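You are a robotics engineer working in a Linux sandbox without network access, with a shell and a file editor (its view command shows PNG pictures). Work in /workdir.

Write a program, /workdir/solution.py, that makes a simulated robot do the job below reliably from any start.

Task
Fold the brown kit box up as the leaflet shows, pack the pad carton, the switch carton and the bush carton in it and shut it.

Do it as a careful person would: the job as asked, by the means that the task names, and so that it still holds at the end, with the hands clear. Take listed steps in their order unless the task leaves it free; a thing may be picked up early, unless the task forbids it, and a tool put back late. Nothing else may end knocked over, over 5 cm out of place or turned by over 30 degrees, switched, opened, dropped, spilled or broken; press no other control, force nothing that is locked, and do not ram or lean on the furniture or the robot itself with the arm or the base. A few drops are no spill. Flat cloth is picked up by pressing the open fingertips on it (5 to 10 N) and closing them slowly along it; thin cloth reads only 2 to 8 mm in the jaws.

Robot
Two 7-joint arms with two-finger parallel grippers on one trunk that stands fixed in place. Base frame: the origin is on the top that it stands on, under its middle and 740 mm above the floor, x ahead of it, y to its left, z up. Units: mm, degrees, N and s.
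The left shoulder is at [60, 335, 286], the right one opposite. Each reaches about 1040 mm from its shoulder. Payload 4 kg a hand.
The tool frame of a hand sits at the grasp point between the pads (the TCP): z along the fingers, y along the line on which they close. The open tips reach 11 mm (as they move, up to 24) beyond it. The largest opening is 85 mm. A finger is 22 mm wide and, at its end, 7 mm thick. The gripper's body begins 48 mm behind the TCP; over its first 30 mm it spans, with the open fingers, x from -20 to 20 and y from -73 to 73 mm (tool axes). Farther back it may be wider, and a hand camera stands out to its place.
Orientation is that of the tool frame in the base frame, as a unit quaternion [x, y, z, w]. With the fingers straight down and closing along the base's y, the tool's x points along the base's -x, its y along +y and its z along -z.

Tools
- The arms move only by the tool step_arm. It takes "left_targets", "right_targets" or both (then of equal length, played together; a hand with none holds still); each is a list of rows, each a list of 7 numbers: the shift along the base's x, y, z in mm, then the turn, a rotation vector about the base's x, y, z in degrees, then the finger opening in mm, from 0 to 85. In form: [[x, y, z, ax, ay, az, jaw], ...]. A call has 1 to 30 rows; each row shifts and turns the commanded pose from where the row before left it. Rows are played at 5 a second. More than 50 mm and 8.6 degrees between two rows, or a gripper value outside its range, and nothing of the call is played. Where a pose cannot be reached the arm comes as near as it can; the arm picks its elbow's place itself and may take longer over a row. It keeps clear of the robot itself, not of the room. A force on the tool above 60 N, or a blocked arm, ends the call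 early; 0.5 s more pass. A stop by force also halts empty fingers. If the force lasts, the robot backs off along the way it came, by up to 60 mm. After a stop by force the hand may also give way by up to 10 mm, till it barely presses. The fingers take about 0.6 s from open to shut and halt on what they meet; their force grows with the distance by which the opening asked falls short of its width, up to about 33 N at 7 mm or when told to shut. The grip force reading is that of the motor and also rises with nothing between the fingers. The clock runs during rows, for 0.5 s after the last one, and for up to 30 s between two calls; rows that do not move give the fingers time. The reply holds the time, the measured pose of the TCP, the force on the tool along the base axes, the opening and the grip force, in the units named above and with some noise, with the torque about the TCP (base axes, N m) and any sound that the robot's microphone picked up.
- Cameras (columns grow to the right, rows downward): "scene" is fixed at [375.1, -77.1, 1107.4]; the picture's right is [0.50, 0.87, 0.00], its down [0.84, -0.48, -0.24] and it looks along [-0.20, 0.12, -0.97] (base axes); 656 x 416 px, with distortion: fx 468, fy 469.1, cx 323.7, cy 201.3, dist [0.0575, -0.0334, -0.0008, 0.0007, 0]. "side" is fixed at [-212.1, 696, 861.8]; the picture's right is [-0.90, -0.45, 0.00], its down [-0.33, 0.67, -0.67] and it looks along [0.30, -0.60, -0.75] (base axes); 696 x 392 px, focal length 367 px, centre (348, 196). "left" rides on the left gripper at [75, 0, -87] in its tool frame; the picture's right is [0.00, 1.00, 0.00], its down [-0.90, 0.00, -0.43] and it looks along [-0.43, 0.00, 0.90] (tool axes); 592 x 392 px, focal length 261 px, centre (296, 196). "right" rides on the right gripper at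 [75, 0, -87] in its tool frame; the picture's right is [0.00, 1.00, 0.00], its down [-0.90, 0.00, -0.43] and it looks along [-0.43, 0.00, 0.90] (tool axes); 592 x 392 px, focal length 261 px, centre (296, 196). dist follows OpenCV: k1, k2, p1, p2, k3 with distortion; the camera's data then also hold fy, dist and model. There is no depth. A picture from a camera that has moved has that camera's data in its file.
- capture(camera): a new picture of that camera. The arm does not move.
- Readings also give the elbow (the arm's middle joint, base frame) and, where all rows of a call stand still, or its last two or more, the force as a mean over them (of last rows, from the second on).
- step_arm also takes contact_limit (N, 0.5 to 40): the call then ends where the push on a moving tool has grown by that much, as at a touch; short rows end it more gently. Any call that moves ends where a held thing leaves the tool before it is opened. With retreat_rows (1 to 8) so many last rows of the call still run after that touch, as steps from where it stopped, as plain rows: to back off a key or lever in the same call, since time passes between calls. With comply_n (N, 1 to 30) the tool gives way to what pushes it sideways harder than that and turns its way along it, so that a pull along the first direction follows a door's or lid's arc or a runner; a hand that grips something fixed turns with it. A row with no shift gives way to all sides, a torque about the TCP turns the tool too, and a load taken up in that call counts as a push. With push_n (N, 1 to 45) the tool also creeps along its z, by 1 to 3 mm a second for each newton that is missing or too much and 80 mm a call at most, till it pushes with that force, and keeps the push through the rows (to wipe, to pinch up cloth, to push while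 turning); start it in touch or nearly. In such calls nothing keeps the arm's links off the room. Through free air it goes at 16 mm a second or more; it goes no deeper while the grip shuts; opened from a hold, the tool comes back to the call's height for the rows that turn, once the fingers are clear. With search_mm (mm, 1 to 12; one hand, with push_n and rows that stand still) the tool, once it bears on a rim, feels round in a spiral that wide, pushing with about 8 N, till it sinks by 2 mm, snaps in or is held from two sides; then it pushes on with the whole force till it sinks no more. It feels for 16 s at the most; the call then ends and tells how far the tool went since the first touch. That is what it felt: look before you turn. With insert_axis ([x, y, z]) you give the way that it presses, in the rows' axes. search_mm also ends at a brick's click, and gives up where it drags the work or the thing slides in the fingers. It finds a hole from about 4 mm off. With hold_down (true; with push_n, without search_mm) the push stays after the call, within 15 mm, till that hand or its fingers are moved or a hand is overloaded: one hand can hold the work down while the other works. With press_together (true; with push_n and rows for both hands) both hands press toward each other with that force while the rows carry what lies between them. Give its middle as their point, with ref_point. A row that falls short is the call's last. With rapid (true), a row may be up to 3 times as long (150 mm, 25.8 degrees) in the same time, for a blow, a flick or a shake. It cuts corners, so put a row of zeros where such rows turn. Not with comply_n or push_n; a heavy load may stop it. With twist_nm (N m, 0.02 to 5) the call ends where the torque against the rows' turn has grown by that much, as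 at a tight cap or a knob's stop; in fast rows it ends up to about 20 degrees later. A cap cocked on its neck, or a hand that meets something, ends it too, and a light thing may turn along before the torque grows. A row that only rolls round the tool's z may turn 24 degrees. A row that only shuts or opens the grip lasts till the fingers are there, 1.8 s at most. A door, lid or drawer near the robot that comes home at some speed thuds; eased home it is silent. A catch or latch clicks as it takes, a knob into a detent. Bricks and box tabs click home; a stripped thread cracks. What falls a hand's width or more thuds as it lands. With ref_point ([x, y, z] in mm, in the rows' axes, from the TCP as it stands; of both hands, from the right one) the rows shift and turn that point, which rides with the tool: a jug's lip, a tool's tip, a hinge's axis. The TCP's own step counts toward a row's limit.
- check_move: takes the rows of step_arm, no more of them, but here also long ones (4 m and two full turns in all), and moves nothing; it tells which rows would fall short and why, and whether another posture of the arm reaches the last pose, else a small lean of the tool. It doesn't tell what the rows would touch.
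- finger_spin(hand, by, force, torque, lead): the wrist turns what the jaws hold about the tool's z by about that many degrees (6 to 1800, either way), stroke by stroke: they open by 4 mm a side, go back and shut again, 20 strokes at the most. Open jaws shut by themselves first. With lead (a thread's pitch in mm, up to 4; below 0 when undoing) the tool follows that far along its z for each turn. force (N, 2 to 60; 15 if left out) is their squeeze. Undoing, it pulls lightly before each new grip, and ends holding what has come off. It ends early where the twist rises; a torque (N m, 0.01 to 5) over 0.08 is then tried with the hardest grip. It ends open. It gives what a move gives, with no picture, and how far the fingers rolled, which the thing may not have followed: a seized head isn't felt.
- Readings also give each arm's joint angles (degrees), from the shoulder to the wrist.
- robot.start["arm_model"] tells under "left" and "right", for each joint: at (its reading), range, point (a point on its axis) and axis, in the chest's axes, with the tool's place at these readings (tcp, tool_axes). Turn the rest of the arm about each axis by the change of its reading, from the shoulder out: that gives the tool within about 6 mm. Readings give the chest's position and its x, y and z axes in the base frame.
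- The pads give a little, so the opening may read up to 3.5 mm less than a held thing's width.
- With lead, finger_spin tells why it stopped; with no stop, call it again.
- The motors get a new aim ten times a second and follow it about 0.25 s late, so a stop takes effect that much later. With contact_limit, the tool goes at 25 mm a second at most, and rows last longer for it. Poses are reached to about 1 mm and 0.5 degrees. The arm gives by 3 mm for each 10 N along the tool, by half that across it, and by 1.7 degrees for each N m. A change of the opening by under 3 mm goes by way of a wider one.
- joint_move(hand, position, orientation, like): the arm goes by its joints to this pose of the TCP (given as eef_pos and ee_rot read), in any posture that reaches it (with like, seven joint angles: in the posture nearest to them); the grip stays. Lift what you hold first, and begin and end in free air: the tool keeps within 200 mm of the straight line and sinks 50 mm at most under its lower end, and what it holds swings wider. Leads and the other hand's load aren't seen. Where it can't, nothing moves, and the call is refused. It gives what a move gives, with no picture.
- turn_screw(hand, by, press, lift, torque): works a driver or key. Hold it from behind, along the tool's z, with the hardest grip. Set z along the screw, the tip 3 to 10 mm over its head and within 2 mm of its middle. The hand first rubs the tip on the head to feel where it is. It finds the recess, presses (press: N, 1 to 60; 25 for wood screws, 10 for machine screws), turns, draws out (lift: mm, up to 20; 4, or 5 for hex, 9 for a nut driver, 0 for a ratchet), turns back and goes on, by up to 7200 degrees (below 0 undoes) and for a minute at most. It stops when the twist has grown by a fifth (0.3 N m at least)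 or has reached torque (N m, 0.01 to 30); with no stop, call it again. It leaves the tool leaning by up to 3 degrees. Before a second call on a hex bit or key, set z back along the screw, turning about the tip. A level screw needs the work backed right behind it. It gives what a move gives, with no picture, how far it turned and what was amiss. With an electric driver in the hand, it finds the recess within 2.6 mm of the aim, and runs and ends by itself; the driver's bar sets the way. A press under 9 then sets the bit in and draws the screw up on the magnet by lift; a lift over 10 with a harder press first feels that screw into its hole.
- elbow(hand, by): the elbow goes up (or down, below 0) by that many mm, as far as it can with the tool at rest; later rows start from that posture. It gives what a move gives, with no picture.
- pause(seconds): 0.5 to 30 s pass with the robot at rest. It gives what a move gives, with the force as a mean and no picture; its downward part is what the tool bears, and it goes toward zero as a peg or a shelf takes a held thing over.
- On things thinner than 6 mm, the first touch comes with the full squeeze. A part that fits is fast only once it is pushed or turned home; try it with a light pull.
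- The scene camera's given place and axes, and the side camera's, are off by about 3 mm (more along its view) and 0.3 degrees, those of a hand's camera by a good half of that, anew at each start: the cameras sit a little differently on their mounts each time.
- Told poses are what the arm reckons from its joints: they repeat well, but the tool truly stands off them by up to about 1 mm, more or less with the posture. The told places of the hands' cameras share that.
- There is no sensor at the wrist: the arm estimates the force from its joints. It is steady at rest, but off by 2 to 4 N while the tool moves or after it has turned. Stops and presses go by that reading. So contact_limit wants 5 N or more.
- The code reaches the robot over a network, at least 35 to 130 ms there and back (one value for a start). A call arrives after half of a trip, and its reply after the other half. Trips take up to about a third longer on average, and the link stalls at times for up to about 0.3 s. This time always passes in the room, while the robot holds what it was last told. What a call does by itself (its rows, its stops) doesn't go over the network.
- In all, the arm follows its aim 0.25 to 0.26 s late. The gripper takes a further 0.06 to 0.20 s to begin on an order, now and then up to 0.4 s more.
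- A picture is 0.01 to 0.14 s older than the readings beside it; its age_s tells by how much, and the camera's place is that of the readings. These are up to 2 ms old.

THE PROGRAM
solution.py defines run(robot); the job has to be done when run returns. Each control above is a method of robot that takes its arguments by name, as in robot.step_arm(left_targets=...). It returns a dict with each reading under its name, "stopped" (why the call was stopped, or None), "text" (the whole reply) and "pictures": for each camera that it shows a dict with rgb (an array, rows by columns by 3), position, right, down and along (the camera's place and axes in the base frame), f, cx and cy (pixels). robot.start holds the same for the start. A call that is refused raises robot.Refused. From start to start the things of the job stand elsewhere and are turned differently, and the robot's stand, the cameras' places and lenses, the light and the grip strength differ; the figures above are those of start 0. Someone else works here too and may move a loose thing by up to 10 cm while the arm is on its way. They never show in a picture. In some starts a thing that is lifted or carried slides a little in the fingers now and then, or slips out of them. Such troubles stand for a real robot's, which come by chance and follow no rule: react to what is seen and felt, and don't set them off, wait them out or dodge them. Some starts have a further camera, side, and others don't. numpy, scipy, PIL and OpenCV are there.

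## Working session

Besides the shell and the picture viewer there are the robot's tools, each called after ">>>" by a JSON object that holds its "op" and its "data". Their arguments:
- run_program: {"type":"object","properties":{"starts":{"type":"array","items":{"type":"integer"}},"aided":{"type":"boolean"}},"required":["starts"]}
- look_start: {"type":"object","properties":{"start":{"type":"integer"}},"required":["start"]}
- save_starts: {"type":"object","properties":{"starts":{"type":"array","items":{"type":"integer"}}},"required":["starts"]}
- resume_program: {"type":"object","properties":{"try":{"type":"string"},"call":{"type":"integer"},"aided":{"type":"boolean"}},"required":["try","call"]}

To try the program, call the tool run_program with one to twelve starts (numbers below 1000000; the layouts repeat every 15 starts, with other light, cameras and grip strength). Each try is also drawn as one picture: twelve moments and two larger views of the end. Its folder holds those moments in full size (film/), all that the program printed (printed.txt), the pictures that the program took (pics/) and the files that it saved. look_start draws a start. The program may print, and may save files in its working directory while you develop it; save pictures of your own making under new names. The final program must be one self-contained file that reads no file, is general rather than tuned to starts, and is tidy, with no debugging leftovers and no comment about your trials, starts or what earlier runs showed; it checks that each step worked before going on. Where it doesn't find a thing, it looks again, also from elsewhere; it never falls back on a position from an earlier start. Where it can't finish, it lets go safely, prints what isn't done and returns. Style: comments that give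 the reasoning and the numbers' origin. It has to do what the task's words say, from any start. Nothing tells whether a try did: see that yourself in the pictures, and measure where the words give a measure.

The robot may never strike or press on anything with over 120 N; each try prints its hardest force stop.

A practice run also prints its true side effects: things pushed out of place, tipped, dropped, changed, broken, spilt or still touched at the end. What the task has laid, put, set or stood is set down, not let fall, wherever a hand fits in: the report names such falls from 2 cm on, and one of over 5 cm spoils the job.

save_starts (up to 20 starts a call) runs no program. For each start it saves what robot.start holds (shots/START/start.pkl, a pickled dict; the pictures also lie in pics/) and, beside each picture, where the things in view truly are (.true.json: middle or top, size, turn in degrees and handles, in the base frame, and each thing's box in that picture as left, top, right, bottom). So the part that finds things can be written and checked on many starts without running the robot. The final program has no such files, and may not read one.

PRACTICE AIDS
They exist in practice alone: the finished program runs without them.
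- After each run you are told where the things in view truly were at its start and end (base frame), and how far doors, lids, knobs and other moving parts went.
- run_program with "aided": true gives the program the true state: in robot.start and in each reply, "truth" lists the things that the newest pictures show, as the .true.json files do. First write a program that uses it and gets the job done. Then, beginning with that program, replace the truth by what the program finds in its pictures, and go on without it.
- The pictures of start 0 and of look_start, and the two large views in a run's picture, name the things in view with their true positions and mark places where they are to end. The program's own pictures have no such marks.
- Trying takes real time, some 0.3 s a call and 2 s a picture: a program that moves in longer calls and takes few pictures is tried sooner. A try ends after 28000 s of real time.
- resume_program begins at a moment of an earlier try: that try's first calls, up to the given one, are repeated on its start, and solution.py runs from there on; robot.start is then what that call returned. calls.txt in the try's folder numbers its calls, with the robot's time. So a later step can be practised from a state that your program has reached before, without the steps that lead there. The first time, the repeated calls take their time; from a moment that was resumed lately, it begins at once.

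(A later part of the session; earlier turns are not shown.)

>>> {"op": "run_program", "data": {"starts": [184,186,191,195,197,199,201,203,205,206]}}

```text
start 184: the simulator could not run this start; take another

start 186: the program ran to its end; ended at 1089 s after 664 calls; force stops 0; side effects: none; picture: runs/066_start186/film.png
truly, at the start (base frame, mm): brown kit box middle [269.0, 377.0, 2.0], turned 132.0 degrees; pad carton middle [588.0, 507.0, 10.0], turned -103.0 degrees; brown kit box inside top [268.0, 376.0, 3.0], turned 132.0 degrees; switch carton middle [375.0, 617.0, 13.0], turned 118.0 degrees; bush carton middle [484.0, 543.0, 10.0], turned -132.0 degrees; leaflet middle [380.0, 61.0, 133.0], turned -147.0 degrees; brown kit box inner wall middle [397.0, 493.0, 2.0], turned to -0.0 degrees (shut 90.0, open 0.0); brown kit box wall top middle [375.0, 473.0, 2.0], turned to -0.0 degrees (shut 90.0, open 0.0); brown kit box front wall middle [353.0, 453.0, 2.0], turned to -0.0 degrees (shut 90.0, open 0.0); brown kit box left front ear middle [435.0, 361.0, 2.0], turned to -0.0 degrees (shut 90.0, open 0.0); brown kit box right front ear middle [270.0, 544.0, 2.0], turned to -0.0 degrees (shut 90.0, open 0.0); brown kit box left back ear middle [268.0, 210.0, 2.0], turned to 0.0 degrees (shut 90.0, open 0.0); brown kit box left side middle [352.0, 286.0, 2.0], turned to 0.0 degrees (shut 90.0, open 0.0); brown kit box left lid wing middle [178.0, 143.0, 2.0], turned to 0.0 degrees (shut 90.0, open 0.0); brown kit box right side middle [187.0, 469.0, 2.0], turned to 0.0 degrees (shut 90.0, open 0.0); brown kit box back wall middle [185.0, 301.0, 2.0], turned to -0.0 degrees (shut 90.0, open 0.0)
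truly, at the end (base frame, mm): brown kit box middle [284.0, 379.0, 2.0], turned 7.0 degrees; brown kit box inside top [284.0, 380.0, 3.0], turned 7.0 degrees; leaflet middle [380.0, 61.0, 133.0], turned -147.0 degrees; brown kit box right lid wing middle [374.0, 394.0, 33.0], turned to 94.3 degrees (shut 90.0, open 0.0); brown kit box right back ear middle [340.0, 470.0, 28.0], turned to 89.5 degrees (shut 90.0, open 0.0); brown kit box right side middle [380.0, 391.0, 28.0], turned to 90.0 degrees (shut 90.0, open 0.0); brown kit box lid middle [283.0, 386.0, 53.0], turned to 93.1 degrees (shut 90.0, open 0.0); brown kit box back wall middle [273.0, 466.0, 28.0], turned to 87.7 degrees (shut 90.0, open 0.0); brown kit box wall top middle [295.0, 296.0, 55.0], turned to 88.8 degrees (shut 90.0, open 0.0); brown kit box lid flap middle [294.0, 304.0, 30.0], turned to 86.6 degrees (shut 90.0, open 0.0); brown kit box inner wall middle [295.0, 300.0, 29.0], turned to 90.4 degrees (shut 90.0, open 0.0); brown kit box front wall middle [295.0, 292.0, 28.0], turned to 89.5 degrees (shut 90.0, open 0.0); brown kit box left lid wing middle [194.0, 371.0, 33.0], turned to 93.7 degrees (shut 90.0, open 0.0); brown kit box left side middle [188.0, 366.0, 28.0], turned to 89.4 degrees (shut 90.0, open 0.0)
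truly, parts that move: brown kit box inner wall turns from 90 (shut) to 0 (open) degrees: -0 at the start, -0 to 125 on the way, 90.4 at the end; brown kit box wall top turns from 90 (shut) to 0 (open) degrees: -0 at the start, -0 to 91 on the way, 88.8 at the end; brown kit box front wall turns from 90 (shut) to 0 (open) degrees: -0 at the start, -0.1 to 90.6 on the way, 89.5 at the end; brown kit box left front ear turns from 90 (shut) to 0 (open) degrees: -0 at the start, -52.9 to 145.5 on the way, 89.6 at the end; brown kit box right front ear turns from 90 (shut) to 0 (open) degrees: -0 at the start, -63.6 to 145.2 on the way, 89.6 at the end; brown kit box left back ear turns from 90 (shut) to 0 (open) degrees: 0 at the start, -52.9 to 152 on the way, 89.5 at the end; brown kit box left side turns from 90 (shut) to 0 (open) degrees: 0 at the start, 0 to 153.3 on the way, 89.4 at the end; brown kit box left lid wing turns from 90 (shut) to 0 (open) degrees: 0 at the start, 0 to 161.5 on the way, 93.7 at the end
Trying again, as the switch carton didn't get to its place.
The box is folded, packed and shut.

start 191: the program ran to its end; ended at 785 s after 517 calls; force stops 0; side effects: none; picture: runs/066_start191/film.png
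truly, at the start (base frame, mm): brown kit box middle [314.0, 388.0, 2.0], turned 108.0 degrees; pad carton middle [601.0, 575.0, 10.0], turned 160.0 degrees; brown kit box inside top [312.0, 387.0, 3.0], turned 108.0 degrees; switch carton middle [396.0, 738.0, 13.0], turned -76.0 degrees; bush carton middle [430.0, 632.0, 10.0], turned -24.0 degrees; leaflet middle [502.0, 101.0, 133.0], turned -133.0 degrees; brown kit box right front ear middle [383.0, 540.0, 2.0], turned to -0.0 degrees (shut 90.0, open 0.0); brown kit box inner wall middle [478.0, 441.0, 2.0], turned to -0.0 degrees (shut 90.0, open 0.0); brown kit box wall top middle [450.0, 432.0, 2.0], turned to -0.0 degrees (shut 90.0, open 0.0); brown kit box front wall middle [422.0, 423.0, 2.0], turned to -0.0 degrees (shut 90.0, open 0.0); brown kit box right side middle [276.0, 505.0, 2.0], turned to 0.0 degrees (shut 90.0, open 0.0); brown kit box left front ear middle [459.0, 306.0, 2.0], turned to -0.0 degrees (shut 90.0, open 0.0); brown kit box left side middle [352.0, 271.0, 2.0], turned to 0.0 degrees (shut 90.0, open 0.0); brown kit box right back ear middle [169.0, 470.0, 2.0], turned to 0.0 degrees (shut 90.0, open 0.0); brown kit box left back ear middle [245.0, 236.0, 2.0], turned to 0.0 degrees (shut 90.0, open 0.0); brown kit box back wall middle [206.0, 353.0, 2.0], turned to -0.0 degrees (shut 90.0, open 0.0)
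truly, at the end (base frame, mm): brown kit box middle [293.0, 336.0, 2.0], turned 25.0 degrees; brown kit box inside top [292.0, 338.0, 3.0], turned 25.0 degrees; leaflet middle [502.0, 101.0, 133.0], turned -133.0 degrees; brown kit box right lid wing middle [373.0, 378.0, 33.0], turned to 94.0 degrees (shut 90.0, open 0.0); brown kit box right side middle [380.0, 378.0, 28.0], turned to 89.8 degrees (shut 90.0, open 0.0); brown kit box back wall middle [255.0, 415.0, 28.0], turned to 87.6 degrees (shut 90.0, open 0.0); brown kit box lid middle [290.0, 343.0, 54.0], turned to 92.7 degrees (shut 90.0, open 0.0); brown kit box wall top middle [329.0, 261.0, 55.0], turned to 89.0 degrees (shut 90.0, open 0.0); brown kit box front wall middle [330.0, 258.0, 28.0], turned to 89.5 degrees (shut 90.0, open 0.0); brown kit box inner wall middle [327.0, 264.0, 29.0], turned to 90.3 degrees (shut 90.0, open 0.0); brown kit box lid flap middle [325.0, 268.0, 31.0], turned to 87.0 degrees (shut 90.0, open 0.0); brown kit box left lid wing middle [209.0, 301.0, 33.0], turned to 92.9 degrees (shut 90.0, open 0.0); brown kit box left side middle [205.0, 295.0, 28.0], turned to 89.4 degrees (shut 90.0, open 0.0)
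truly, parts that move: brown kit box right front ear turns from 90 (shut) to 0 (open) degrees: -0 at the start, -66.8 to 144.8 on the way, 89.6 at the end; brown kit box inner wall turns from 90 (shut) to 0 (open) degrees: -0 at the start, -0 to 125.7 on the way, 90.3 at the end; brown kit box wall top turns from 90 (shut) to 0 (open) degrees: -0 at the start, -0 to 91.6 on the way, 89 at the end; brown kit box front wall turns from 90 (shut) to 0 (open) degrees: -0 at the start, -0.1 to 90.6 on the way, 89.5 at the end; brown kit box right side turns from 90 (shut) to 0 (open) degrees: 0 at the start, 0 to 157.4 on the way, 89.8 at the end; brown kit box left front ear turns from 90 (shut) to 0 (open) degrees: -0 at the start, -68.1 to 145.8 on the way, 89.6 at the end; brown kit box left side turns from 90 (shut) to 0 (open) degrees: 0 at the start, 0 to 157.7 on the way, 89.4 at the end; brown kit box right back ear turns from 90 (shut) to 0 (open) degrees: 0 at the start, -66.7 to 148.8 on the way, 89.5 at the end
The box is folded, packed and shut.

start 195: the program ran to its end; ended at 1245 s after 744 calls; force stops 0; side effects: none; picture: runs/066_start195/film.png
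truly, at the start (base frame, mm): brown kit box middle [52.0, 162.0, 2.0], turned -4.0 degrees; pad carton middle [25.0, -186.0, 10.0], turned 47.0 degrees; brown kit box inside top [52.0, 163.0, 3.0], turned -4.0 degrees; switch carton middle [191.0, -61.0, 13.0], turned 117.0 degrees; bush carton middle [140.0, -169.0, 10.0], turned -41.0 degrees; brown kit box right side middle [175.0, 152.0, 2.0], turned to 0.0 degrees (shut 90.0, open 0.0); brown kit box right front ear middle [166.0, 40.0, 2.0], turned to -0.0 degrees (shut 90.0, open 0.0)
truly, at the end (base frame, mm): brown kit box back wall middle [201.0, 57.0, 28.0], turned to 87.7 degrees (shut 90.0, open 0.0); brown kit box left lid wing middle [189.0, 180.0, 33.0], turned to 94.8 degrees (shut 90.0, open 0.0); brown kit box left side middle [190.0, 187.0, 28.0], turned to 90.0 degrees (shut 90.0, open 0.0); brown kit box lid middle [137.0, 106.0, 54.0], turned to 93.0 degrees (shut 90.0, open 0.0)
truly, parts that move: brown kit box right side turns from 90 (shut) to 0 (open) degrees: 0 at the start, 0 to 156.9 on the way, 89.4 at the end; brown kit box right front ear turns from 90 (shut) to 0 (open) degrees: -0 at the start, -65.2 to 143.7 on the way, 89.6 at the end; brown kit box left side turns from 90 (shut) to 0 (open) degrees: 0 at the start, -0.2 to 158.3 on the way, 90 at the end; brown kit box left front ear turns from 90 (shut) to 0 (open) degrees: -0 at the start, -69.6 to 146 on the way, 89.6 at the end; brown kit box left back ear turns from 90 (shut) to 0 (open) degrees: 0 at the start, -69.5 to 149.1 on the way, 89.5 at the end; brown kit box front wall turns from 90 (shut) to 0 (open) degrees: -0 at the start, -0.1 to 90.6 on the way, 89.5 at the end; brown kit box wall top turns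 from 90 (shut) to 0 (open) degrees: -0 at the start, -0 to 90 on the way, 87.6 at the end; brown kit box left lid wing turns from 90 (shut) to 0 (open) degrees: 0 at the start, 0 to 164.3 on the way, 94.8 at the end
The box is folded, packed and shut.

start 197: the program ran to its end; ended at 1003 s after 640 calls; force stops 0; side effects: none; picture: runs/066_start197/film.png
truly, at the start (base frame, mm): brown kit box middle [145.0, -140.0, 2.0], turned 2.0 degrees; pad carton middle [35.0, -564.0, 10.0], turned 75.0 degrees; brown kit box inside top [145.0, -138.0, 3.0], turned 2.0 degrees; switch carton middle [180.0, -418.0, 13.0], turned -165.0 degrees; bush carton middle [178.0, -551.0, 10.0], turned 155.0 degrees; brown kit box right front ear middle [271.0, -249.0, 2.0], turned to -0.0 degrees (shut 90.0, open 0.0); brown kit box inner wall middle [149.0, -313.0, 2.0], turned to -0.0 degrees (shut 90.0, open 0.0); brown kit box right back ear middle [265.0, -24.0, 2.0], turned to 0.0 degrees (shut 90.0, open 0.0); brown kit box wall top middle [148.0, -283.0, 2.0], turned to -0.0 degrees (shut 90.0, open 0.0); brown kit box right side middle [268.0, -137.0, 2.0], turned to 0.0 degrees (shut 90.0, open 0.0); brown kit box front wall middle [148.0, -253.0, 2.0], turned to -0.0 degrees (shut 90.0, open 0.0)
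truly, at the end (base frame, mm): brown kit box middle [125.0, -130.0, 2.0], turned -59.0 degrees; brown kit box right side middle [176.0, -212.0, 28.0], turned to 89.7 degrees (shut 90.0, open 0.0); brown kit box right lid wing middle [176.0, -204.0, 32.0], turned to 96.0 degrees (shut 90.0, open 0.0)
truly, parts that move: brown kit box right front ear turns from 90 (shut) to 0 (open) degrees: -0 at the start, -61.9 to 148 on the way, 89.6 at the end; brown kit box inner wall turns from 90 (shut) to 0 (open) degrees: -0 at the start, -0 to 125 on the way, 92.6 at the end; brown kit box right back ear turns from 90 (shut) to 0 (open) degrees: 0 at the start, -61.8 to 155.9 on the way, 89.5 at the end; brown kit box wall top turns from 90 (shut) to 0 (open) degrees: -0 at the start, -0 to 90.3 on the way, 86.6 at the end; brown kit box right side turns from 90 (shut) to 0 (open) degrees: 0 at the start, 0 to 155.9 on the way, 89.7 at the end; brown kit box front wall turns from 90 (shut) to 0 (open) degrees: -0 at the start, -0.1 to 90.6 on the way, 89.5 at the end; brown kit box back wall turns from 90 (shut) to 0 (open) degrees: -0 at the start, -1.4 to 90.5 on the way, 87.7 at the end; brown kit box right lid wing turns from 90 (shut) to 0 (open) degrees: 0 at the start, 0 to 166.2 on the way, 96 at the end
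Trying again, as the bush carton didn't get to its place.
The box is folded, packed and shut.

start 199: the simulator could not run this start; take another

start 201: the simulator could not run this start; take another

start 203: the program ran to its end; ended at 1166 s after 685 calls; force stops 0; side effects: none; picture: runs/066_start203/film.png
truly, at the start (base frame, mm): brown kit box middle [190.0, 145.0, 2.0], turned -24.0 degrees; pad carton middle [162.0, -244.0, 10.0], turned 0.0 degrees; brown kit box inside top [191.0, 146.0, 3.0], turned -24.0 degrees; switch carton middle [184.0, -125.0, 13.0], turned -37.0 degrees; bush carton middle [280.0, -118.0, 10.0], turned 89.0 degrees; brown kit box right back ear middle [348.0, 198.0, 2.0], turned to 0.0 degrees (shut 90.0, open 0.0); brown kit box right lid wing middle [384.0, 305.0, 2.0], turned to 0.0 degrees (shut 90.0, open 0.0); brown kit box right side middle [303.0, 95.0, 2.0], turned to 0.0 degrees (shut 90.0, open 0.0); brown kit box back wall middle [236.0, 248.0, 2.0], turned to -0.0 degrees (shut 90.0, open 0.0); brown kit box lid middle [279.0, 347.0, 2.0], turned to -0.0 degrees (shut 90.0, open 0.0); brown kit box right front ear middle [257.0, -8.0, 2.0], turned to -0.0 degrees (shut 90.0, open 0.0); brown kit box lid flap middle [321.0, 442.0, 2.0], turned to 0.0 degrees (shut 90.0, open 0.0)
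truly, at the end (base frame, mm): brown kit box left back ear middle [290.0, 165.0, 28.0], turned to 89.6 degrees (shut 90.0, open 0.0); brown kit box left lid wing middle [282.0, 248.0, 33.0], turned to 94.3 degrees (shut 90.0, open 0.0); brown kit box left side middle [287.0, 254.0, 28.0], turned to 89.4 degrees (shut 90.0, open 0.0); brown kit box lid middle [199.0, 211.0, 53.0], turned to 93.1 degrees (shut 90.0, open 0.0); brown kit box back wall middle [229.0, 136.0, 28.0], turned to 87.7 degrees (shut 90.0, open 0.0); brown kit box wall top middle [166.0, 296.0, 55.0], turned to 85.3 degrees (shut 90.0, open 0.0); brown kit box lid flap middle [169.0, 288.0, 30.0], turned to 86.7 degrees (shut 90.0, open 0.0); brown kit box inner wall middle [168.0, 292.0, 29.0], turned to 93.9 degrees (shut 90.0, open 0.0); brown kit box front wall middle [165.0, 299.0, 28.0], turned to 89.5 degrees (shut 90.0, open 0.0); brown kit box right lid wing middle [114.0, 181.0, 33.0], turned to 92.8 degrees (shut 90.0, open 0.0); brown kit box right side middle [107.0, 183.0, 28.0], turned to 89.8 degrees (shut 90.0, open 0.0)
truly, parts that move: brown kit box right back ear turns from 90 (shut) to 0 (open) degrees: 0 at the start, -70.4 to 151.3 on the way, 89.5 at the end; brown kit box right lid wing turns from 90 (shut) to 0 (open) degrees: 0 at the start, 0 to 160.2 on the way, 92.8 at the end; brown kit box right side turns from 90 (shut) to 0 (open) degrees: 0 at the start, 0 to 158.5 on the way, 89.8 at the end; brown kit box back wall turns from 90 (shut) to 0 (open) degrees: -0 at the start, -0.1 to 90.5 on the way, 87.7 at the end; brown kit box lid turns from 90 (shut) to 0 (open) degrees: -0 at the start, -0.8 to 93.1 on the way, 93.1 at the end; brown kit box right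 front ear turns from 90 (shut) to 0 (open) degrees: -0 at the start, -70.4 to 147 on the way, 89.6 at the end; brown kit box lid flap turns from 90 (shut) to 0 (open) degrees: 0 at the start, -0.4 to 108.9 on the way, 86.7 at the end; brown kit box left lid wing turns from 90 (shut) to 0 (open) degrees: 0 at the start, 0 to 163.2 on the way, 94.3 at the end
Trying again, as the pad carton didn't get to its place.
The box is folded, packed and shut.

start 205: the program ran to its end; ended at 1355 s after 766 calls; force stops 0; side effects: none; picture: runs/066_start205/film.png
truly, at the start (base frame, mm): brown kit box middle [55.0, 159.0, 2.0], turned 3.0 degrees; pad carton middle [79.0, -111.0, 10.0], turned -3.0 degrees; brown kit box inside top [55.0, 161.0, 3.0], turned 3.0 degrees; switch carton middle [156.0, -178.0, 13.0], turned -178.0 degrees; bush carton middle [215.0, -42.0, 10.0], turned -39.0 degrees; brown kit box right front ear middle [184.0, 54.0, 2.0], turned to -0.0 degrees (shut 90.0, open 0.0); brown kit box right side middle [178.0, 166.0, 2.0], turned to 0.0 degrees (shut 90.0, open 0.0); brown kit box right back ear middle [172.0, 278.0, 2.0], turned to 0.0 degrees (shut 90.0, open 0.0); brown kit box inner wall middle [64.0, -13.0, 2.0], turned to -0.0 degrees (shut 90.0, open 0.0); brown kit box wall top middle [63.0, 17.0, 2.0], turned to -0.0 degrees (shut 90.0, open 0.0); brown kit box front wall middle [61.0, 46.0, 2.0], turned to -0.0 degrees (shut 90.0, open 0.0); brown kit box right lid wing middle [156.0, 390.0, 2.0], turned to 0.0 degrees (shut 90.0, open 0.0)
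truly, at the end (base frame, mm): brown kit box middle [216.0, -90.0, 2.0], turned 3.0 degrees; pad carton middle [-59.0, -146.0, 10.0], turned -2.0 degrees; brown kit box inside top [216.0, -89.0, 3.0], turned 3.0 degrees; switch carton middle [-160.0, -246.0, 13.0], turned 136.0 degrees; bush carton middle [-260.0, -295.0, 10.0], turned 6.0 degrees; brown kit box left front ear middle [149.0, -182.0, 33.0], turned to 82.5 degrees (shut 90.0, open 0.0); brown kit box back wall middle [209.0, 23.0, 2.0], turned to 0.0 degrees (shut 90.0, open 0.0); brown kit box front wall middle [223.0, -203.0, 5.0], turned to 8.5 degrees (shut 90.0, open 0.0); brown kit box left side middle [115.0, -96.0, 28.0], turned to 80.4 degrees (shut 90.0, open 0.0); brown kit box right front ear middle [293.0, -181.0, 30.0], turned to 67.0 degrees (shut 90.0, open 0.0); brown kit box left back ear middle [95.0, 12.0, 25.0], turned to -27.8 degrees (shut 90.0, open 0.0); brown kit box wall top middle [224.0, -233.0, 10.0], turned to 2.1 degrees (shut 90.0, open 0.0); brown kit box inner wall middle [225.0, -252.0, 31.0], turned to 39.7 degrees (shut 90.0, open 0.0); brown kit box right side middle [314.0, -84.0, 28.0], turned to 85.0 degrees (shut 90.0, open 0.0); brown kit box right back ear middle [323.0, 24.0, 27.0], turned to -32.0 degrees (shut 90.0, open 0.0); brown kit box lid middle [203.0, 130.0, 2.0], turned to -0.1 degrees (shut 90.0, open 0.0)
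truly, parts that move: brown kit box right front ear turns from 90 (shut) to 0 (open) degrees: -0 at the start, -64.1 to 144.9 on the way, 67 at the end; brown kit box right side turns from 90 (shut) to 0 (open) degrees: 0 at the start, 0 to 156.6 on the way, 85 at the end; brown kit box right back ear turns from 90 (shut) to 0 (open) degrees: 0 at the start, -64.1 to 0.1 on the way, -32 at the end; brown kit box inner wall turns from 90 (shut) to 0 (open) degrees: -0 at the start, -0 to 45.3 on the way, 39.7 at the end; brown kit box wall top turns from 90 (shut) to 0 (open) degrees: -0 at the start, -0 to 15.4 on the way, 2.1 at the end; brown kit box front wall turns from 90 (shut) to 0 (open) degrees: -0 at the start, -0.1 to 10.6 on the way, 8.5 at the end; brown kit box right lid wing turns from 90 (shut) to 0 (open) degrees: 0 at the start, 0 to 0 on the way, 0 at the end; brown kit box left front ear turns from 90 (shut) to 0 (open) degrees: -0 at the start, -60.6 to 143.3 on the way, 82.5 at the end
Trying again, as the tabs haven't clicked home.
Trying again, as the tabs haven't clicked home.
Trying again, as the tabs haven't clicked home.
Trying again, as the tabs haven't clicked home.
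Trying again, as the tabs haven't clicked home.
Trying again, as the tabs haven't clicked home.
Trying again, as the tabs haven't clicked home.
Trying again, as the tabs haven't clicked home.
Trying again, as the tabs haven't clicked home.
Giving up: the tabs haven't clicked home. Not done: front wall, left back ear, right back ear, flap, back wall, left wing, right wing, pad carton, switch carton, bush carton, lid.

start 206: the program ran to its end; ended at 810 s after 527 calls; force stops 0; side effects: none; picture: runs/066_start206/film.png
truly, at the start (base frame, mm): brown kit box middle [314.0, 388.0, 2.0], turned 108.0 degrees; pad carton middle [601.0, 575.0, 10.0], turned 160.0 degrees; brown kit box inside top [312.0, 387.0, 3.0], turned 108.0 degrees; switch carton middle [396.0, 738.0, 13.0], turned -76.0 degrees; bush carton middle [430.0, 632.0, 10.0], turned -24.0 degrees; leaflet middle [502.0, 101.0, 133.0], turned -133.0 degrees; brown kit box right side middle [276.0, 505.0, 2.0], turned to 0.0 degrees (shut 90.0, open 0.0); brown kit box left side middle [352.0, 271.0, 2.0], turned to 0.0 degrees (shut 90.0, open 0.0); brown kit box right front ear middle [383.0, 540.0, 2.0], turned to -0.0 degrees (shut 90.0, open 0.0); brown kit box left back ear middle [245.0, 236.0, 2.0], turned to 0.0 degrees (shut 90.0, open 0.0); brown kit box right back ear middle [169.0, 470.0, 2.0], turned to 0.0 degrees (shut 90.0, open 0.0); brown kit box left front ear middle [459.0, 306.0, 2.0], turned to -0.0 degrees (shut 90.0, open 0.0); brown kit box left lid wing middle [135.0, 211.0, 2.0], turned to 0.0 degrees (shut 90.0, open 0.0)
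truly, at the end (base frame, mm): brown kit box inside top [275.0, 288.0, 3.0], turned 15.0 degrees; leaflet middle [502.0, 101.0, 133.0], turned -133.0 degrees; brown kit box wall top middle [296.0, 206.0, 55.0], turned to 89.2 degrees (shut 90.0, open 0.0); brown kit box front wall middle [297.0, 203.0, 28.0], turned to 89.5 degrees (shut 90.0, open 0.0); brown kit box lid flap middle [294.0, 214.0, 32.0], turned to 87.1 degrees (shut 90.0, open 0.0); brown kit box inner wall middle [295.0, 209.0, 29.0], turned to 90.1 degrees (shut 90.0, open 0.0); brown kit box lid middle [273.0, 293.0, 54.0], turned to 92.6 degrees (shut 90.0, open 0.0); brown kit box right lid wing middle [362.0, 313.0, 33.0], turned to 93.3 degrees (shut 90.0, open 0.0); brown kit box right side middle [369.0, 311.0, 28.0], turned to 89.6 degrees (shut 90.0, open 0.0); brown kit box left lid wing middle [186.0, 267.0, 33.0], turned to 93.3 degrees (shut 90.0, open 0.0); brown kit box left side middle [181.0, 262.0, 28.0], turned to 89.3 degrees (shut 90.0, open 0.0); brown kit box back wall middle [253.0, 371.0, 28.0], turned to 87.6 degrees (shut 90.0, open 0.0)
truly, parts that move: brown kit box right side turns from 90 (shut) to 0 (open) degrees: 0 at the start, 0 to 157.4 on the way, 89.6 at the end; brown kit box left side turns from 90 (shut) to 0 (open) degrees: 0 at the start, 0 to 157 on the way, 89.3 at the end; brown kit box right front ear turns from 90 (shut) to 0 (open) degrees: -0 at the start, -66.7 to 145 on the way, 89.6 at the end; brown kit box left back ear turns from 90 (shut) to 0 (open) degrees: 0 at the start, -65.2 to 150.1 on the way, 89.5 at the end; brown kit box right back ear turns from 90 (shut) to 0 (open) degrees: 0 at the start, -66.7 to 148.5 on the way, 89.5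 at the end; brown kit box left front ear turns from 90 (shut) to 0 (open) degrees: -0 at the start, -65.3 to 146 on the way, 89.6 at the end; brown kit box left lid wing turns from 90 (shut) to 0 (open) degrees: 0 at the start, 0 to 161.3 on the way, 93.3 at the end; brown kit box front wall turns from 90 (shut) to 0 (open) degrees: -0 at the start, -0.1 to 90.6 on the way, 89.5 at the end
The box is folded, packed and shut.
```

```bash
cd /workdir; sed -n '/^class Roller/,/^def raise_job/p' src/p4_jobs.py | head -90; grep -n "FRONT" src/*.py | cut -c1-170; grep -n "def sweep" -A12 src/*.py; grep -n "def firm_panels" -A12 src/*.py; awk '{print $1,$2,$4}' runs/066_start205/calls.txt | awk '{k=substr($3,1,1); if(k!=p){printf "%s%s:%s", (NR>1?" ":""), $1,k; p=k}}' | cut -c300-1300
```

```text
src/p4_jobs.py:183:FRONT = ("front wall", "wall top", "inner wall")
src/p4_jobs.py:202:        [{**angles, **dict(zip(FRONT, state))} for state in states],
src/p4_jobs.py:203:        FRONT + ("left front ear", "right front ear"))
src/p4_jobs.py:273:    [Step("front wall", roll_job, 90, dict.fromkeys(FRONT + ("left front ear", "right front ear"), 90))],
src/p6_work.py:379:        self.angles.update(zip(FRONT, (50, 25, 75)))  # where it springs back to unless it latches
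src/p6_work.py:421:                self.angles.update(dict.fromkeys(FRONT, 90))
src/p5_sight.py:283:def sweep(name, low, high):
src/p5_sight.py-284-    return [{name: angle} for angle in range(low, high, 2)]
src/p5_sight.py-285-
src/p5_sight.py-286-
src/p5_sight.py-287-def crease_scores(views, room, place, angles, states):
src/p5_sight.py-288-    """How well the pictures agree with each of some states of a few creases: the panels' edges
src/p5_sight.py-289-    speak for a state, bare bench where card should be against it. Near cameras count most."""
src/p5_sight.py-290-    def covered(inner, outer):
src/p5_sight.py-291-        return 0.15 - ramp(np.abs(inner[WARM] - 0.05), 0.22, 0.1)
src/p5_sight.py-292-
src/p5_sight.py-293-    names = sorted({kin for name in states[0] for kin in family(name)
src/p5_sight.py-294-                    if kin in states[0] or not ("ear" in kin and angles.get(kin))})
src/p5_sight.py-295-    scores = np.zeros(len(states))
src/p5_sight.py:264:def firm_panels(angles, doubtful=()):
src/p5_sight.py-265-    """The panels that tell where the box is: those that are flat or stand square."""
src/p5_sight.py-266-    loose = [name for name in PANELS if angles.get(name) and ("ear" in name or abs(angles[name] - 90) > 8)]
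src/p5_sight.py-267-    return [name for name in PANELS if not any(name in family(other) for other in [*loose, *doubtful])]
src/p5_sight.py-268-
src/p5_sight.py-269-
src/p5_sight.py-270-def track(sightings, place, step, lever):
src/p5_sight.py-271-    """Where a thing now is that lay at a place: close by, unless it fits well, and far better,
src/p5_sight.py-272-    within the 100 mm by which someone may have moved it. While an arm hides the thing, the best
src/p5_sight.py-273-    of so many wrong places scores up to 0.5."""
src/p5_sight.py-274-    near = settle(sightings, place, step / 3, step / 25, lever)
src/p5_sight.py-275-    shifts, turns = np.arange(-130, 131, step), np.degrees(step / lever) * np.arange(-6, 7)
src/p5_sight.py-276-    far = search(thinned(sightings, lever // 50 + 1), place + grid(shifts, shifts, turns), step, step / 17, lever)
6:s 198:j 201:s 202:c 206:s 208:p 209:s 211:c 215:s 216:j 219:c 223:s 225:j 230:c 234:s 236:p 237:s 239:c 243:s 244:j 249:c 253:s 255:j 256:s 257:c 261:s 266:c 270:s 296:c 300:j 302:c 306:s 309:j 310:c 314:s 340:c 344:j 346:c 350:s 353:j 354:s 355:c 359:s 385:c 389:j 391:c 395:s 398:j 399:c 403:s 429:j 436:c 440:j 445:c 449:s 452:j 454:c 458:s 484:j 489:c 493:j 498:c 502:s 505:j 507:s 508:c 512:s 538:j 544:c 548:j 554:c 558:s 561:j 563:s 564:c 568:s 594:j 599:c 603:j 608:c 612:s 615:j 617:s 618:c 622:s 648:j 654:c 658:j 668:c 672:s 675:j 677:s 678:c 682:s 708:j 715:c 719:j 727:c 731:s 734:j 736:s 737:c 741:s
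```

View /workdir/runs/066_start205/film.png

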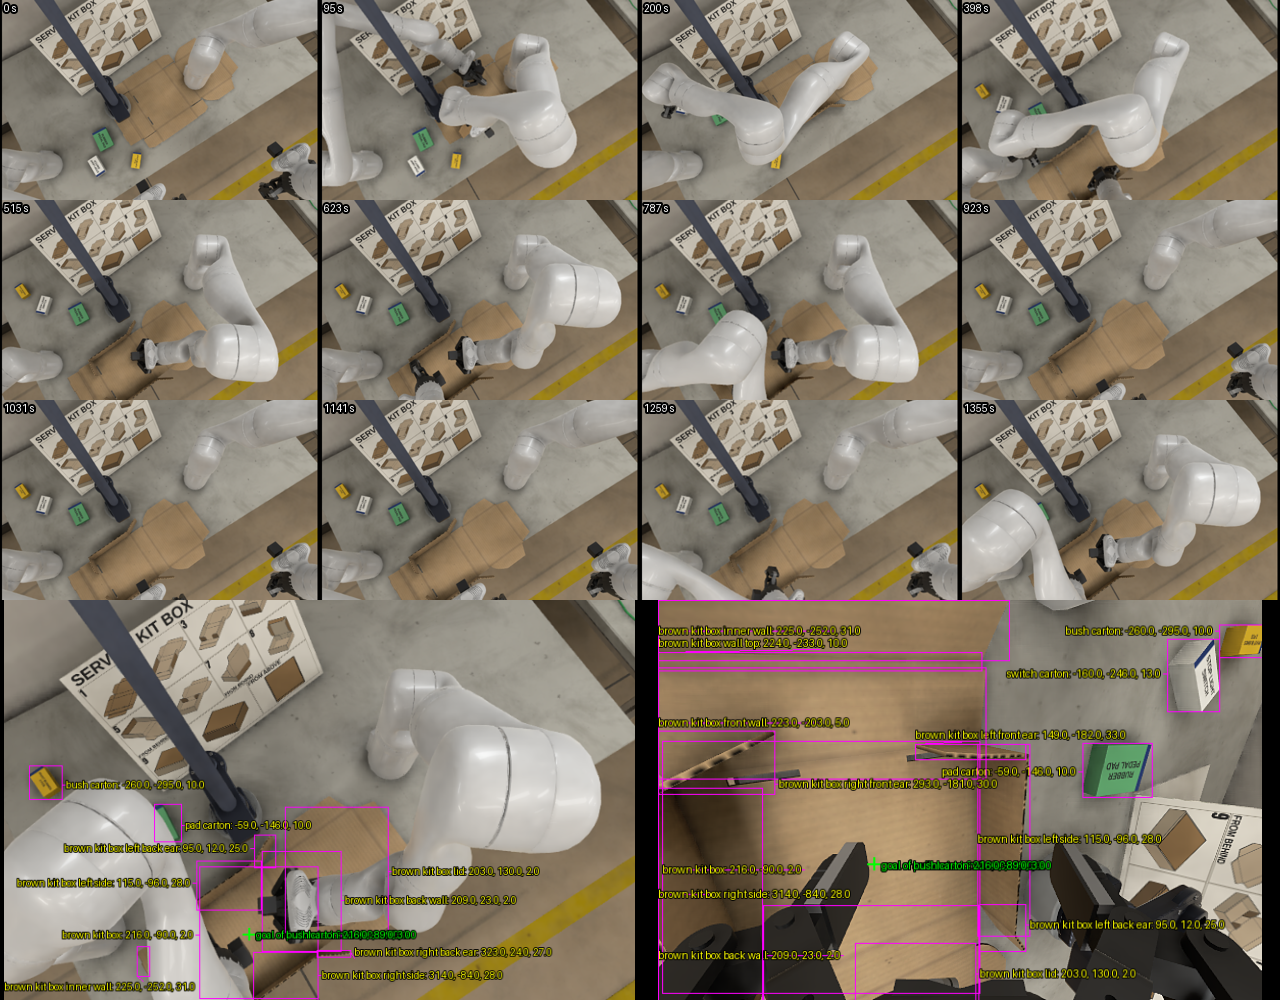

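```bash
cd /workdir && sed -n 150,204p src/p4_jobs.py; sed -n 287,315p src/p5_sight.py; ./py - <<'EOF'
import cv2,glob,numpy as np
ims=[]
for lo in (257,266,296,340):
    for cam in ('right','left','side'):
        f=[f for k in range(lo,lo+4) for f in glob.glob(f'/workdir/runs/066_start205/pics/{k}_{cam}.png')]
        im=cv2.resize(cv2.imread(f[0]),(420,260)) if f else np.zeros((260,420,3),np.uint8)
        cv2.putText(im,f'{lo} {cam}',(3,16),0,.55,(255,0,255),2); ims.append(im)
cv2.imwrite('/workdir/tmp/a.jpg',np.vstack([np.hstack(ims[k:k+3]) for k in range(0,12,3)]))
EOF
```

```text
    """The state with one crease at an angle. A side's ears meet the flat card at 135 degrees,
    and are bent back from there on."""
    ears = {name.replace("side", end + " ear"): -2.8 * (angle - 135) for end in ("front", "back")}
    return {**angles, **(ears if "side" in name and angle > 135 else {}), name: angle}


def fold_job(angles, name, top):
    """A panel is pushed up from its free edge and over to the angle top; its parent is held."""
    length, bends = PANELS[name].length, np.minimum((45, 90, 125, top), top)
    angles = rocked(angles, PANELS[name].parent == "lid")
    alongs = (0, 18, -18) if "wing" in name else (0, 30, -30)
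    return Job(PANELS[name].parent, pushers(Crease(name, angles), alongs), lambda way: [
        way.at(length + 10, 85), way.at(length + 10, 0),
        *(way.against((0, 0), angle, length) for angle in bends)],
        [bent(angles, name, angle) for angle in (0, 20, *bends)], [name])


def ear_job(angles, name, top):
    """With more than 11 degrees of tilt, the fingers' links would bear on the side's top edge."""
    ways = [Sweeper(Crease(name, angles), about(rz(azimuth) @ X, tilt) @ facing(-Z, rz(roll) @ X))
            for tilt, azimuth in [(0, 0)] + [(11, a) for a in range(0, 360, 45)]
            for roll in (0, 90, 180, 270)]
    ways = [way for way in ways if way.axes[:, 2] @ way.crease.ray(100) > -0.06]  # the tips lead
    now, front = angles[name], "front" in name
    return Job("floor", ways, lambda way: [
        shifted(way.at(now, 14), 65 * Z), way.at(now, 14), *map(way.at, (20, 60, 110, top)),
        *way.nudge()[1:3] * front],
        [bent(angles, name, angle) for angle in (now, now, 20, 60, 110, top, 85, 85)], [name])


# Front wall, wall top and inner wall (degrees) and the tips' inset, on the way over. The inner
# crease is folded first and goes soft. Then the wall top stays steep and carries the tabs clear
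# over the floor; folded first itself, it would jam them on the floor short of their slots.
FRONT = ("front wall", "wall top", "inner wall")
ROLL = ((0, 4, 11, 16), (0, 12, 22, 15), (0, 20, 34, 13), (0, 20, 60, 13), (0, 20, 88, 16),
        (10, 22, 80, 14), (30, 25, 78, 12), (55, 25, 78, 9), (80, 25, 78, 4), (90, 30, 80, 21),
        (90, 45, 85, 16))


def roll_path(way):
    end = 18 * np.sign(way.lean)
    return [way.against(link(53.1, a) + link(6.8, a + b), a + b + c, 51.1, inset, along=end)
            for a, b, c, inset in ROLL]


def roll_job(angles, name, top):
    """The fingers push at a tab (53 mm off the middle) or between the two. They lean by about 27
    degrees, so that once they are opened one is inside the wall and the other on top of it."""
    ways = pushers(Crease(name, angles), (53, -53, 0), (27, -27, 22, -22, 31, -31))
    states = [(0, 0, 0), ROLL[0], *ROLL[2::2], (top, top, top)]
    return Job("middle", ways, lambda way: [
        way.at(124, 85), way.at(124, 0), *roll_path(way)[2::2], way.astride(-7, 56, 12)],
        [{**angles, **dict(zip(FRONT, state))} for state in states],
        FRONT + ("left front ear", "right front ear"))

def crease_scores(views, room, place, angles, states):
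    """How well the pictures agree with each of some states of a few creases: the panels' edges
    speak for a state, bare bench where card should be against it. Near cameras count most."""
    def covered(inner, outer):
        return 0.15 - ramp(np.abs(inner[WARM] - 0.05), 0.22, 0.1)

    names = sorted({kin for name in states[0] for kin in family(name)
                    if kin in states[0] or not ("ear" in kin and angles.get(kin))})
    scores = np.zeros(len(states))
    for k, state in enumerate(states):
        posed = frames({**angles, **state})
        faces = np.vstack([(0.7 * DOTS[name][::2] + 0.3 * DOTS[name].mean(0)) @ posed[name][0].T + posed[name][1]
                           for name in names])
        for view in views:
            sightings = box_sightings(view, room, place, {**angles, **state}, names)
            sightings.append(Sighting(view, faces, 0 * faces, covered))
            weight = min(1, 300 / norm(view.position - place.to_base(faces.mean(0))))
            scores[k] += weight * total(sightings, np.array([place]), 1.2)[0]
    return scores


def edge_equations(sighting, place, pixels):
    """Measure how far the card's outline lies from where it is expected, within so many pixels.
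    Returns those offsets, their uncertainty (a pixel and 1 mm, as neighbours share their errors)
    and how they change with the box's place and with the camera's error."""
    view = sighting.view
    points, across = place.to_base(sighting.points), sighting.across @ rz(place.yaw).T
    pixel = np.abs((points - view.position) @ view.axes[2]) / view.focal[0]
    steps = np.arange(-pixels - 1.5, pixels + 1.6, 0.5)[:, None] * pixel
```

View /workdir/tmp/a.jpg

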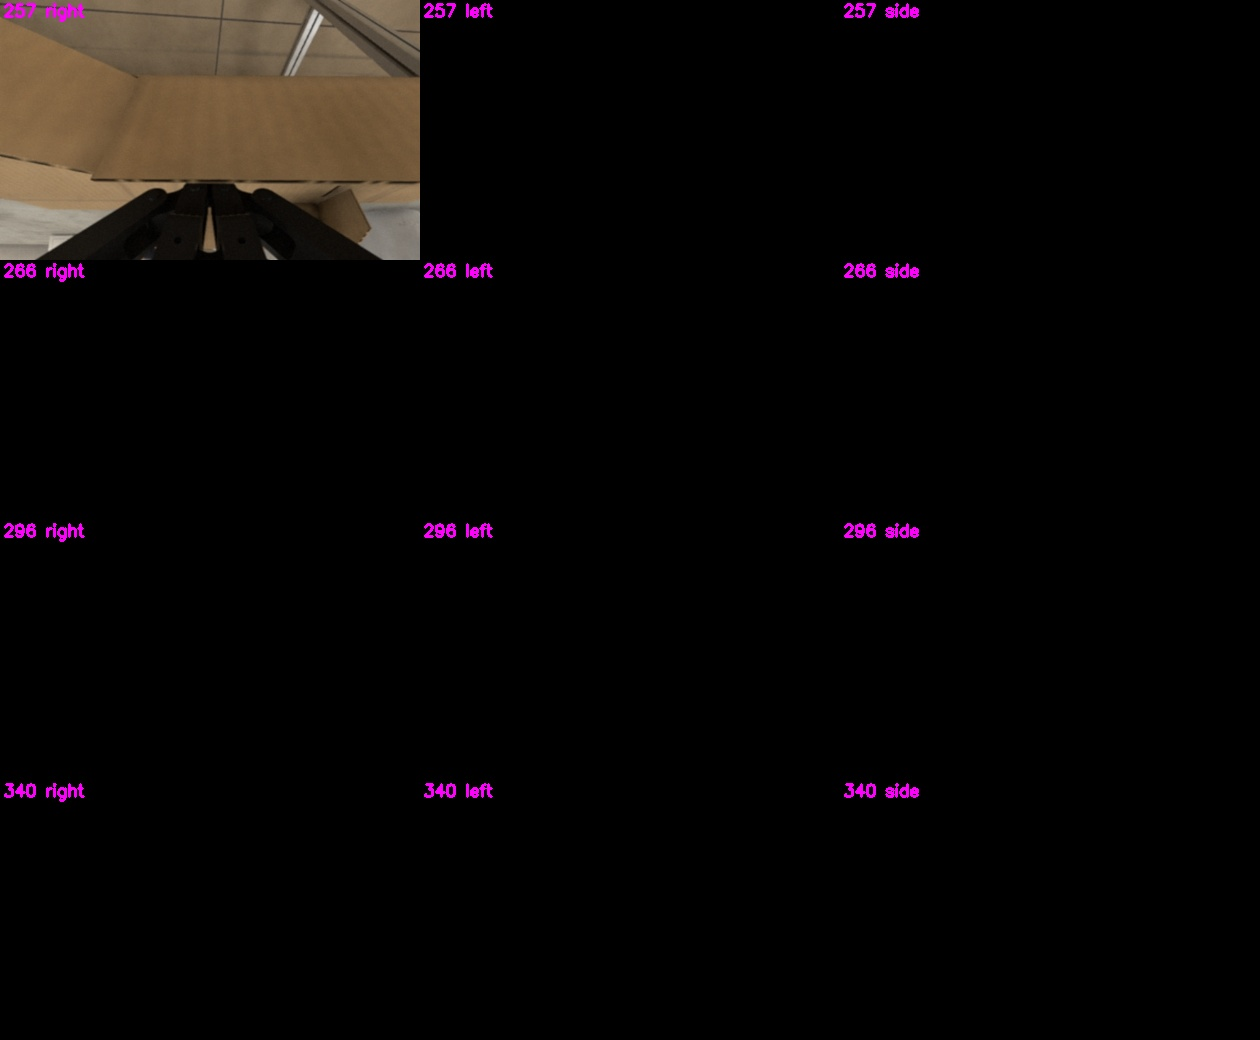

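```bash
cd /workdir && ./py - <<'EOF'
import cv2,glob,numpy as np
d='/workdir/runs/066_start205'
fs=sorted(glob.glob(d+'/pics/*.png'),key=lambda f:int(f.split('/')[-1].split('_')[0]))
caps=[int(l.split()[0]) for l in open(d+'/calls.txt') if 'capture' in l]
print(len(fs),len(caps)); print(' '.join(f.split('/')[-1][:5] for f in fs if 200<int(f.split('/')[-1].split('_')[0])<480 and 'scene' in f)); print([c for c in caps[::4] if 200<c<480])
print(''.join(l for l in open(d+'/calls.txt') if 248<int(l.split()[0])<300).replace('\n',' | ').replace(' s step_arm','').replace(' s capture','c').replace(' s joint_move','j'))
EOF
```

```text
228 224
202_s 211_s 221_s 230_s 238_s 250_s 259_s 270_s 278_s 287_s 318_s 324_s 332_s 363_s 369_s 378_s 409_s 415_s 423_s 462_s 471_s
[202, 211, 219, 230, 239, 249, 257, 266, 296, 302, 310, 340, 346, 355, 385, 391, 399, 436, 445, 454]
249 436.5c | 250 436.6c | 251 436.7c | 252 436.9c | 253 438.7 | 254 440.1 | 255 442.6j | 256 443.4 | 257 443.5c | 258 443.7c | 259 443.8c | 260 443.9c | 261 445.9 | 262 447.4 | 263 448.5 | 264 450.3 | 265 451.9 | 266 452.0c | 267 452.1c | 268 452.2c | 269 452.4c | 270 454.4 | 271 461.1 | 272 463.5 | 273 464.9 | 274 466.1 | 275 467.3 | 276 468.5 | 277 471.5 | 278 473.1 | 279 474.3 | 280 475.5 | 281 476.7 | 282 479.1 | 283 481.1 | 284 482.3 | 285 483.5 | 286 484.7 | 287 487.1 | 288 489.1 | 289 490.3 | 290 491.5 | 291 492.7 | 292 495.1 | 293 497.1 | 294 498.4 | 295 500.0 | 296 500.1c | 297 500.3c | 298 500.4c | 299 500.5c | 
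```

```bash
cd /workdir && ./py - <<'EOF'
import cv2,glob,numpy as np
d='/workdir/runs/066_start205'
fs=sorted(glob.glob(d+'/pics/*.png'),key=lambda f:int(f.split('/')[-1].split('_')[0]))[4:]
caps=[int(l.split()[0]) for l in open(d+'/calls.txt') if 'capture' in l]
ims=[]
for lo in (257,266,296,310):
    k=caps.index(lo)
    for cam in ('right','left','side'):
        f=[f for f in fs[k:k+4] if cam in f.split('/')[-1]]
        im=cv2.resize(cv2.imread(f[0]),(420,260)); cv2.putText(im,f'{lo} {cam}',(3,16),0,.55,(255,0,255),2); ims.append(im)
cv2.imwrite('/workdir/tmp/a.jpg',np.vstack([np.hstack(ims[k:k+3]) for k in range(0,12,3)]))
EOF
cat e.py | cut -c1-200 | head -60; sed -n '/^class Pusher/,/^class Sweeper/p' src/p4_jobs.py
```

```text
ROOMS=[([52.0, 162.0], [[-85.0, 155.0, 89.6], [-135.0, 97.5, 80.6]]), ([284.0, 333.0], [[310.0, 185.0, -134.9], [435.0, 195.0, -146.9]]), ([145.0, -140.0], [[-85.0, -150.0, 89.9], [-135.0, -165.0, 101
LAYOUT=0
def run(robot): harness(robot,W)
HOMES=[[[1, 23, -42, 82, 16, 81, 137], [-48, 38, -89, 92, 38, 88, 137]], [[-8, 27, 36, 77, -16, 82, -137], [52, 26, 1, 68, 0, 86, 129]], [[42, 25, -7, 87, 3, 68, 130], [10, 17, 46, 92, -13, 76, -143]]
class Pusher:
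    """Shut fingers that push a panel with their flank, the stiff way of the fingers. They lean
    along the crease as wanted, and 4 degrees inward so that the leading edge is the lowest."""

    def __init__(self, crease, along, lean, flip, stand=94):
        self.crease, self.along, self.lean, self.flip = crease, along, lean, flip
        self.axes = facing(-cos(lean) * crease.ray(stand) - sin(lean) * crease.axis,
                           flip * crease.ray(stand - 90))
        self.low = -np.sign(round(self.axes[:, 1] @ crease.up, 3))

    def at(self, out, up, flank=1, along=None):
        """The tips' leading (1) or trailing (-1) edge at a point."""
        point = self.crease.point(out, up, self.along if along is None else along)
        return tip_at(point, self.axes, 0, 7 * self.low, -11 * self.flip * flank)

    def against(self, hinge, angle, length, inset=16.0, gap=0.0, along=None):
        """Against the outside of a panel that points at an angle from a hinge (out, up): the
        flank on its edge while it overhangs, then the tips on its face, inset from the edge."""
        if angle < 90:
            spot = length * cos(angle) + gap, max(-hinge[1], length * sin(angle) - inset)
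        else:
            spot = (length - inset) * cos(angle), (length - inset) * sin(angle)
        face = np.add(hinge, spot) + CARD / 2 * np.array([sin(angle), max(0, -cos(angle))])
        return self.at(*face, 1 if angle < 184 else -1, along)

    def astride(self, out, up, twist):
        """Open fingers at the front wall: the lower one's flank holds the inner wall in, and a
        twist brings the upper one over the wall's top."""
        point = self.crease.point(out, up - 92 * abs(sin(self.lean)), 18 * np.sign(self.lean))
        axes = rz(twist * np.sign(self.lean)).T @ self.axes
        return tip_at(point, axes, 85, 49.5 * self.low, 11 * self.flip)


class Sweeper:
```

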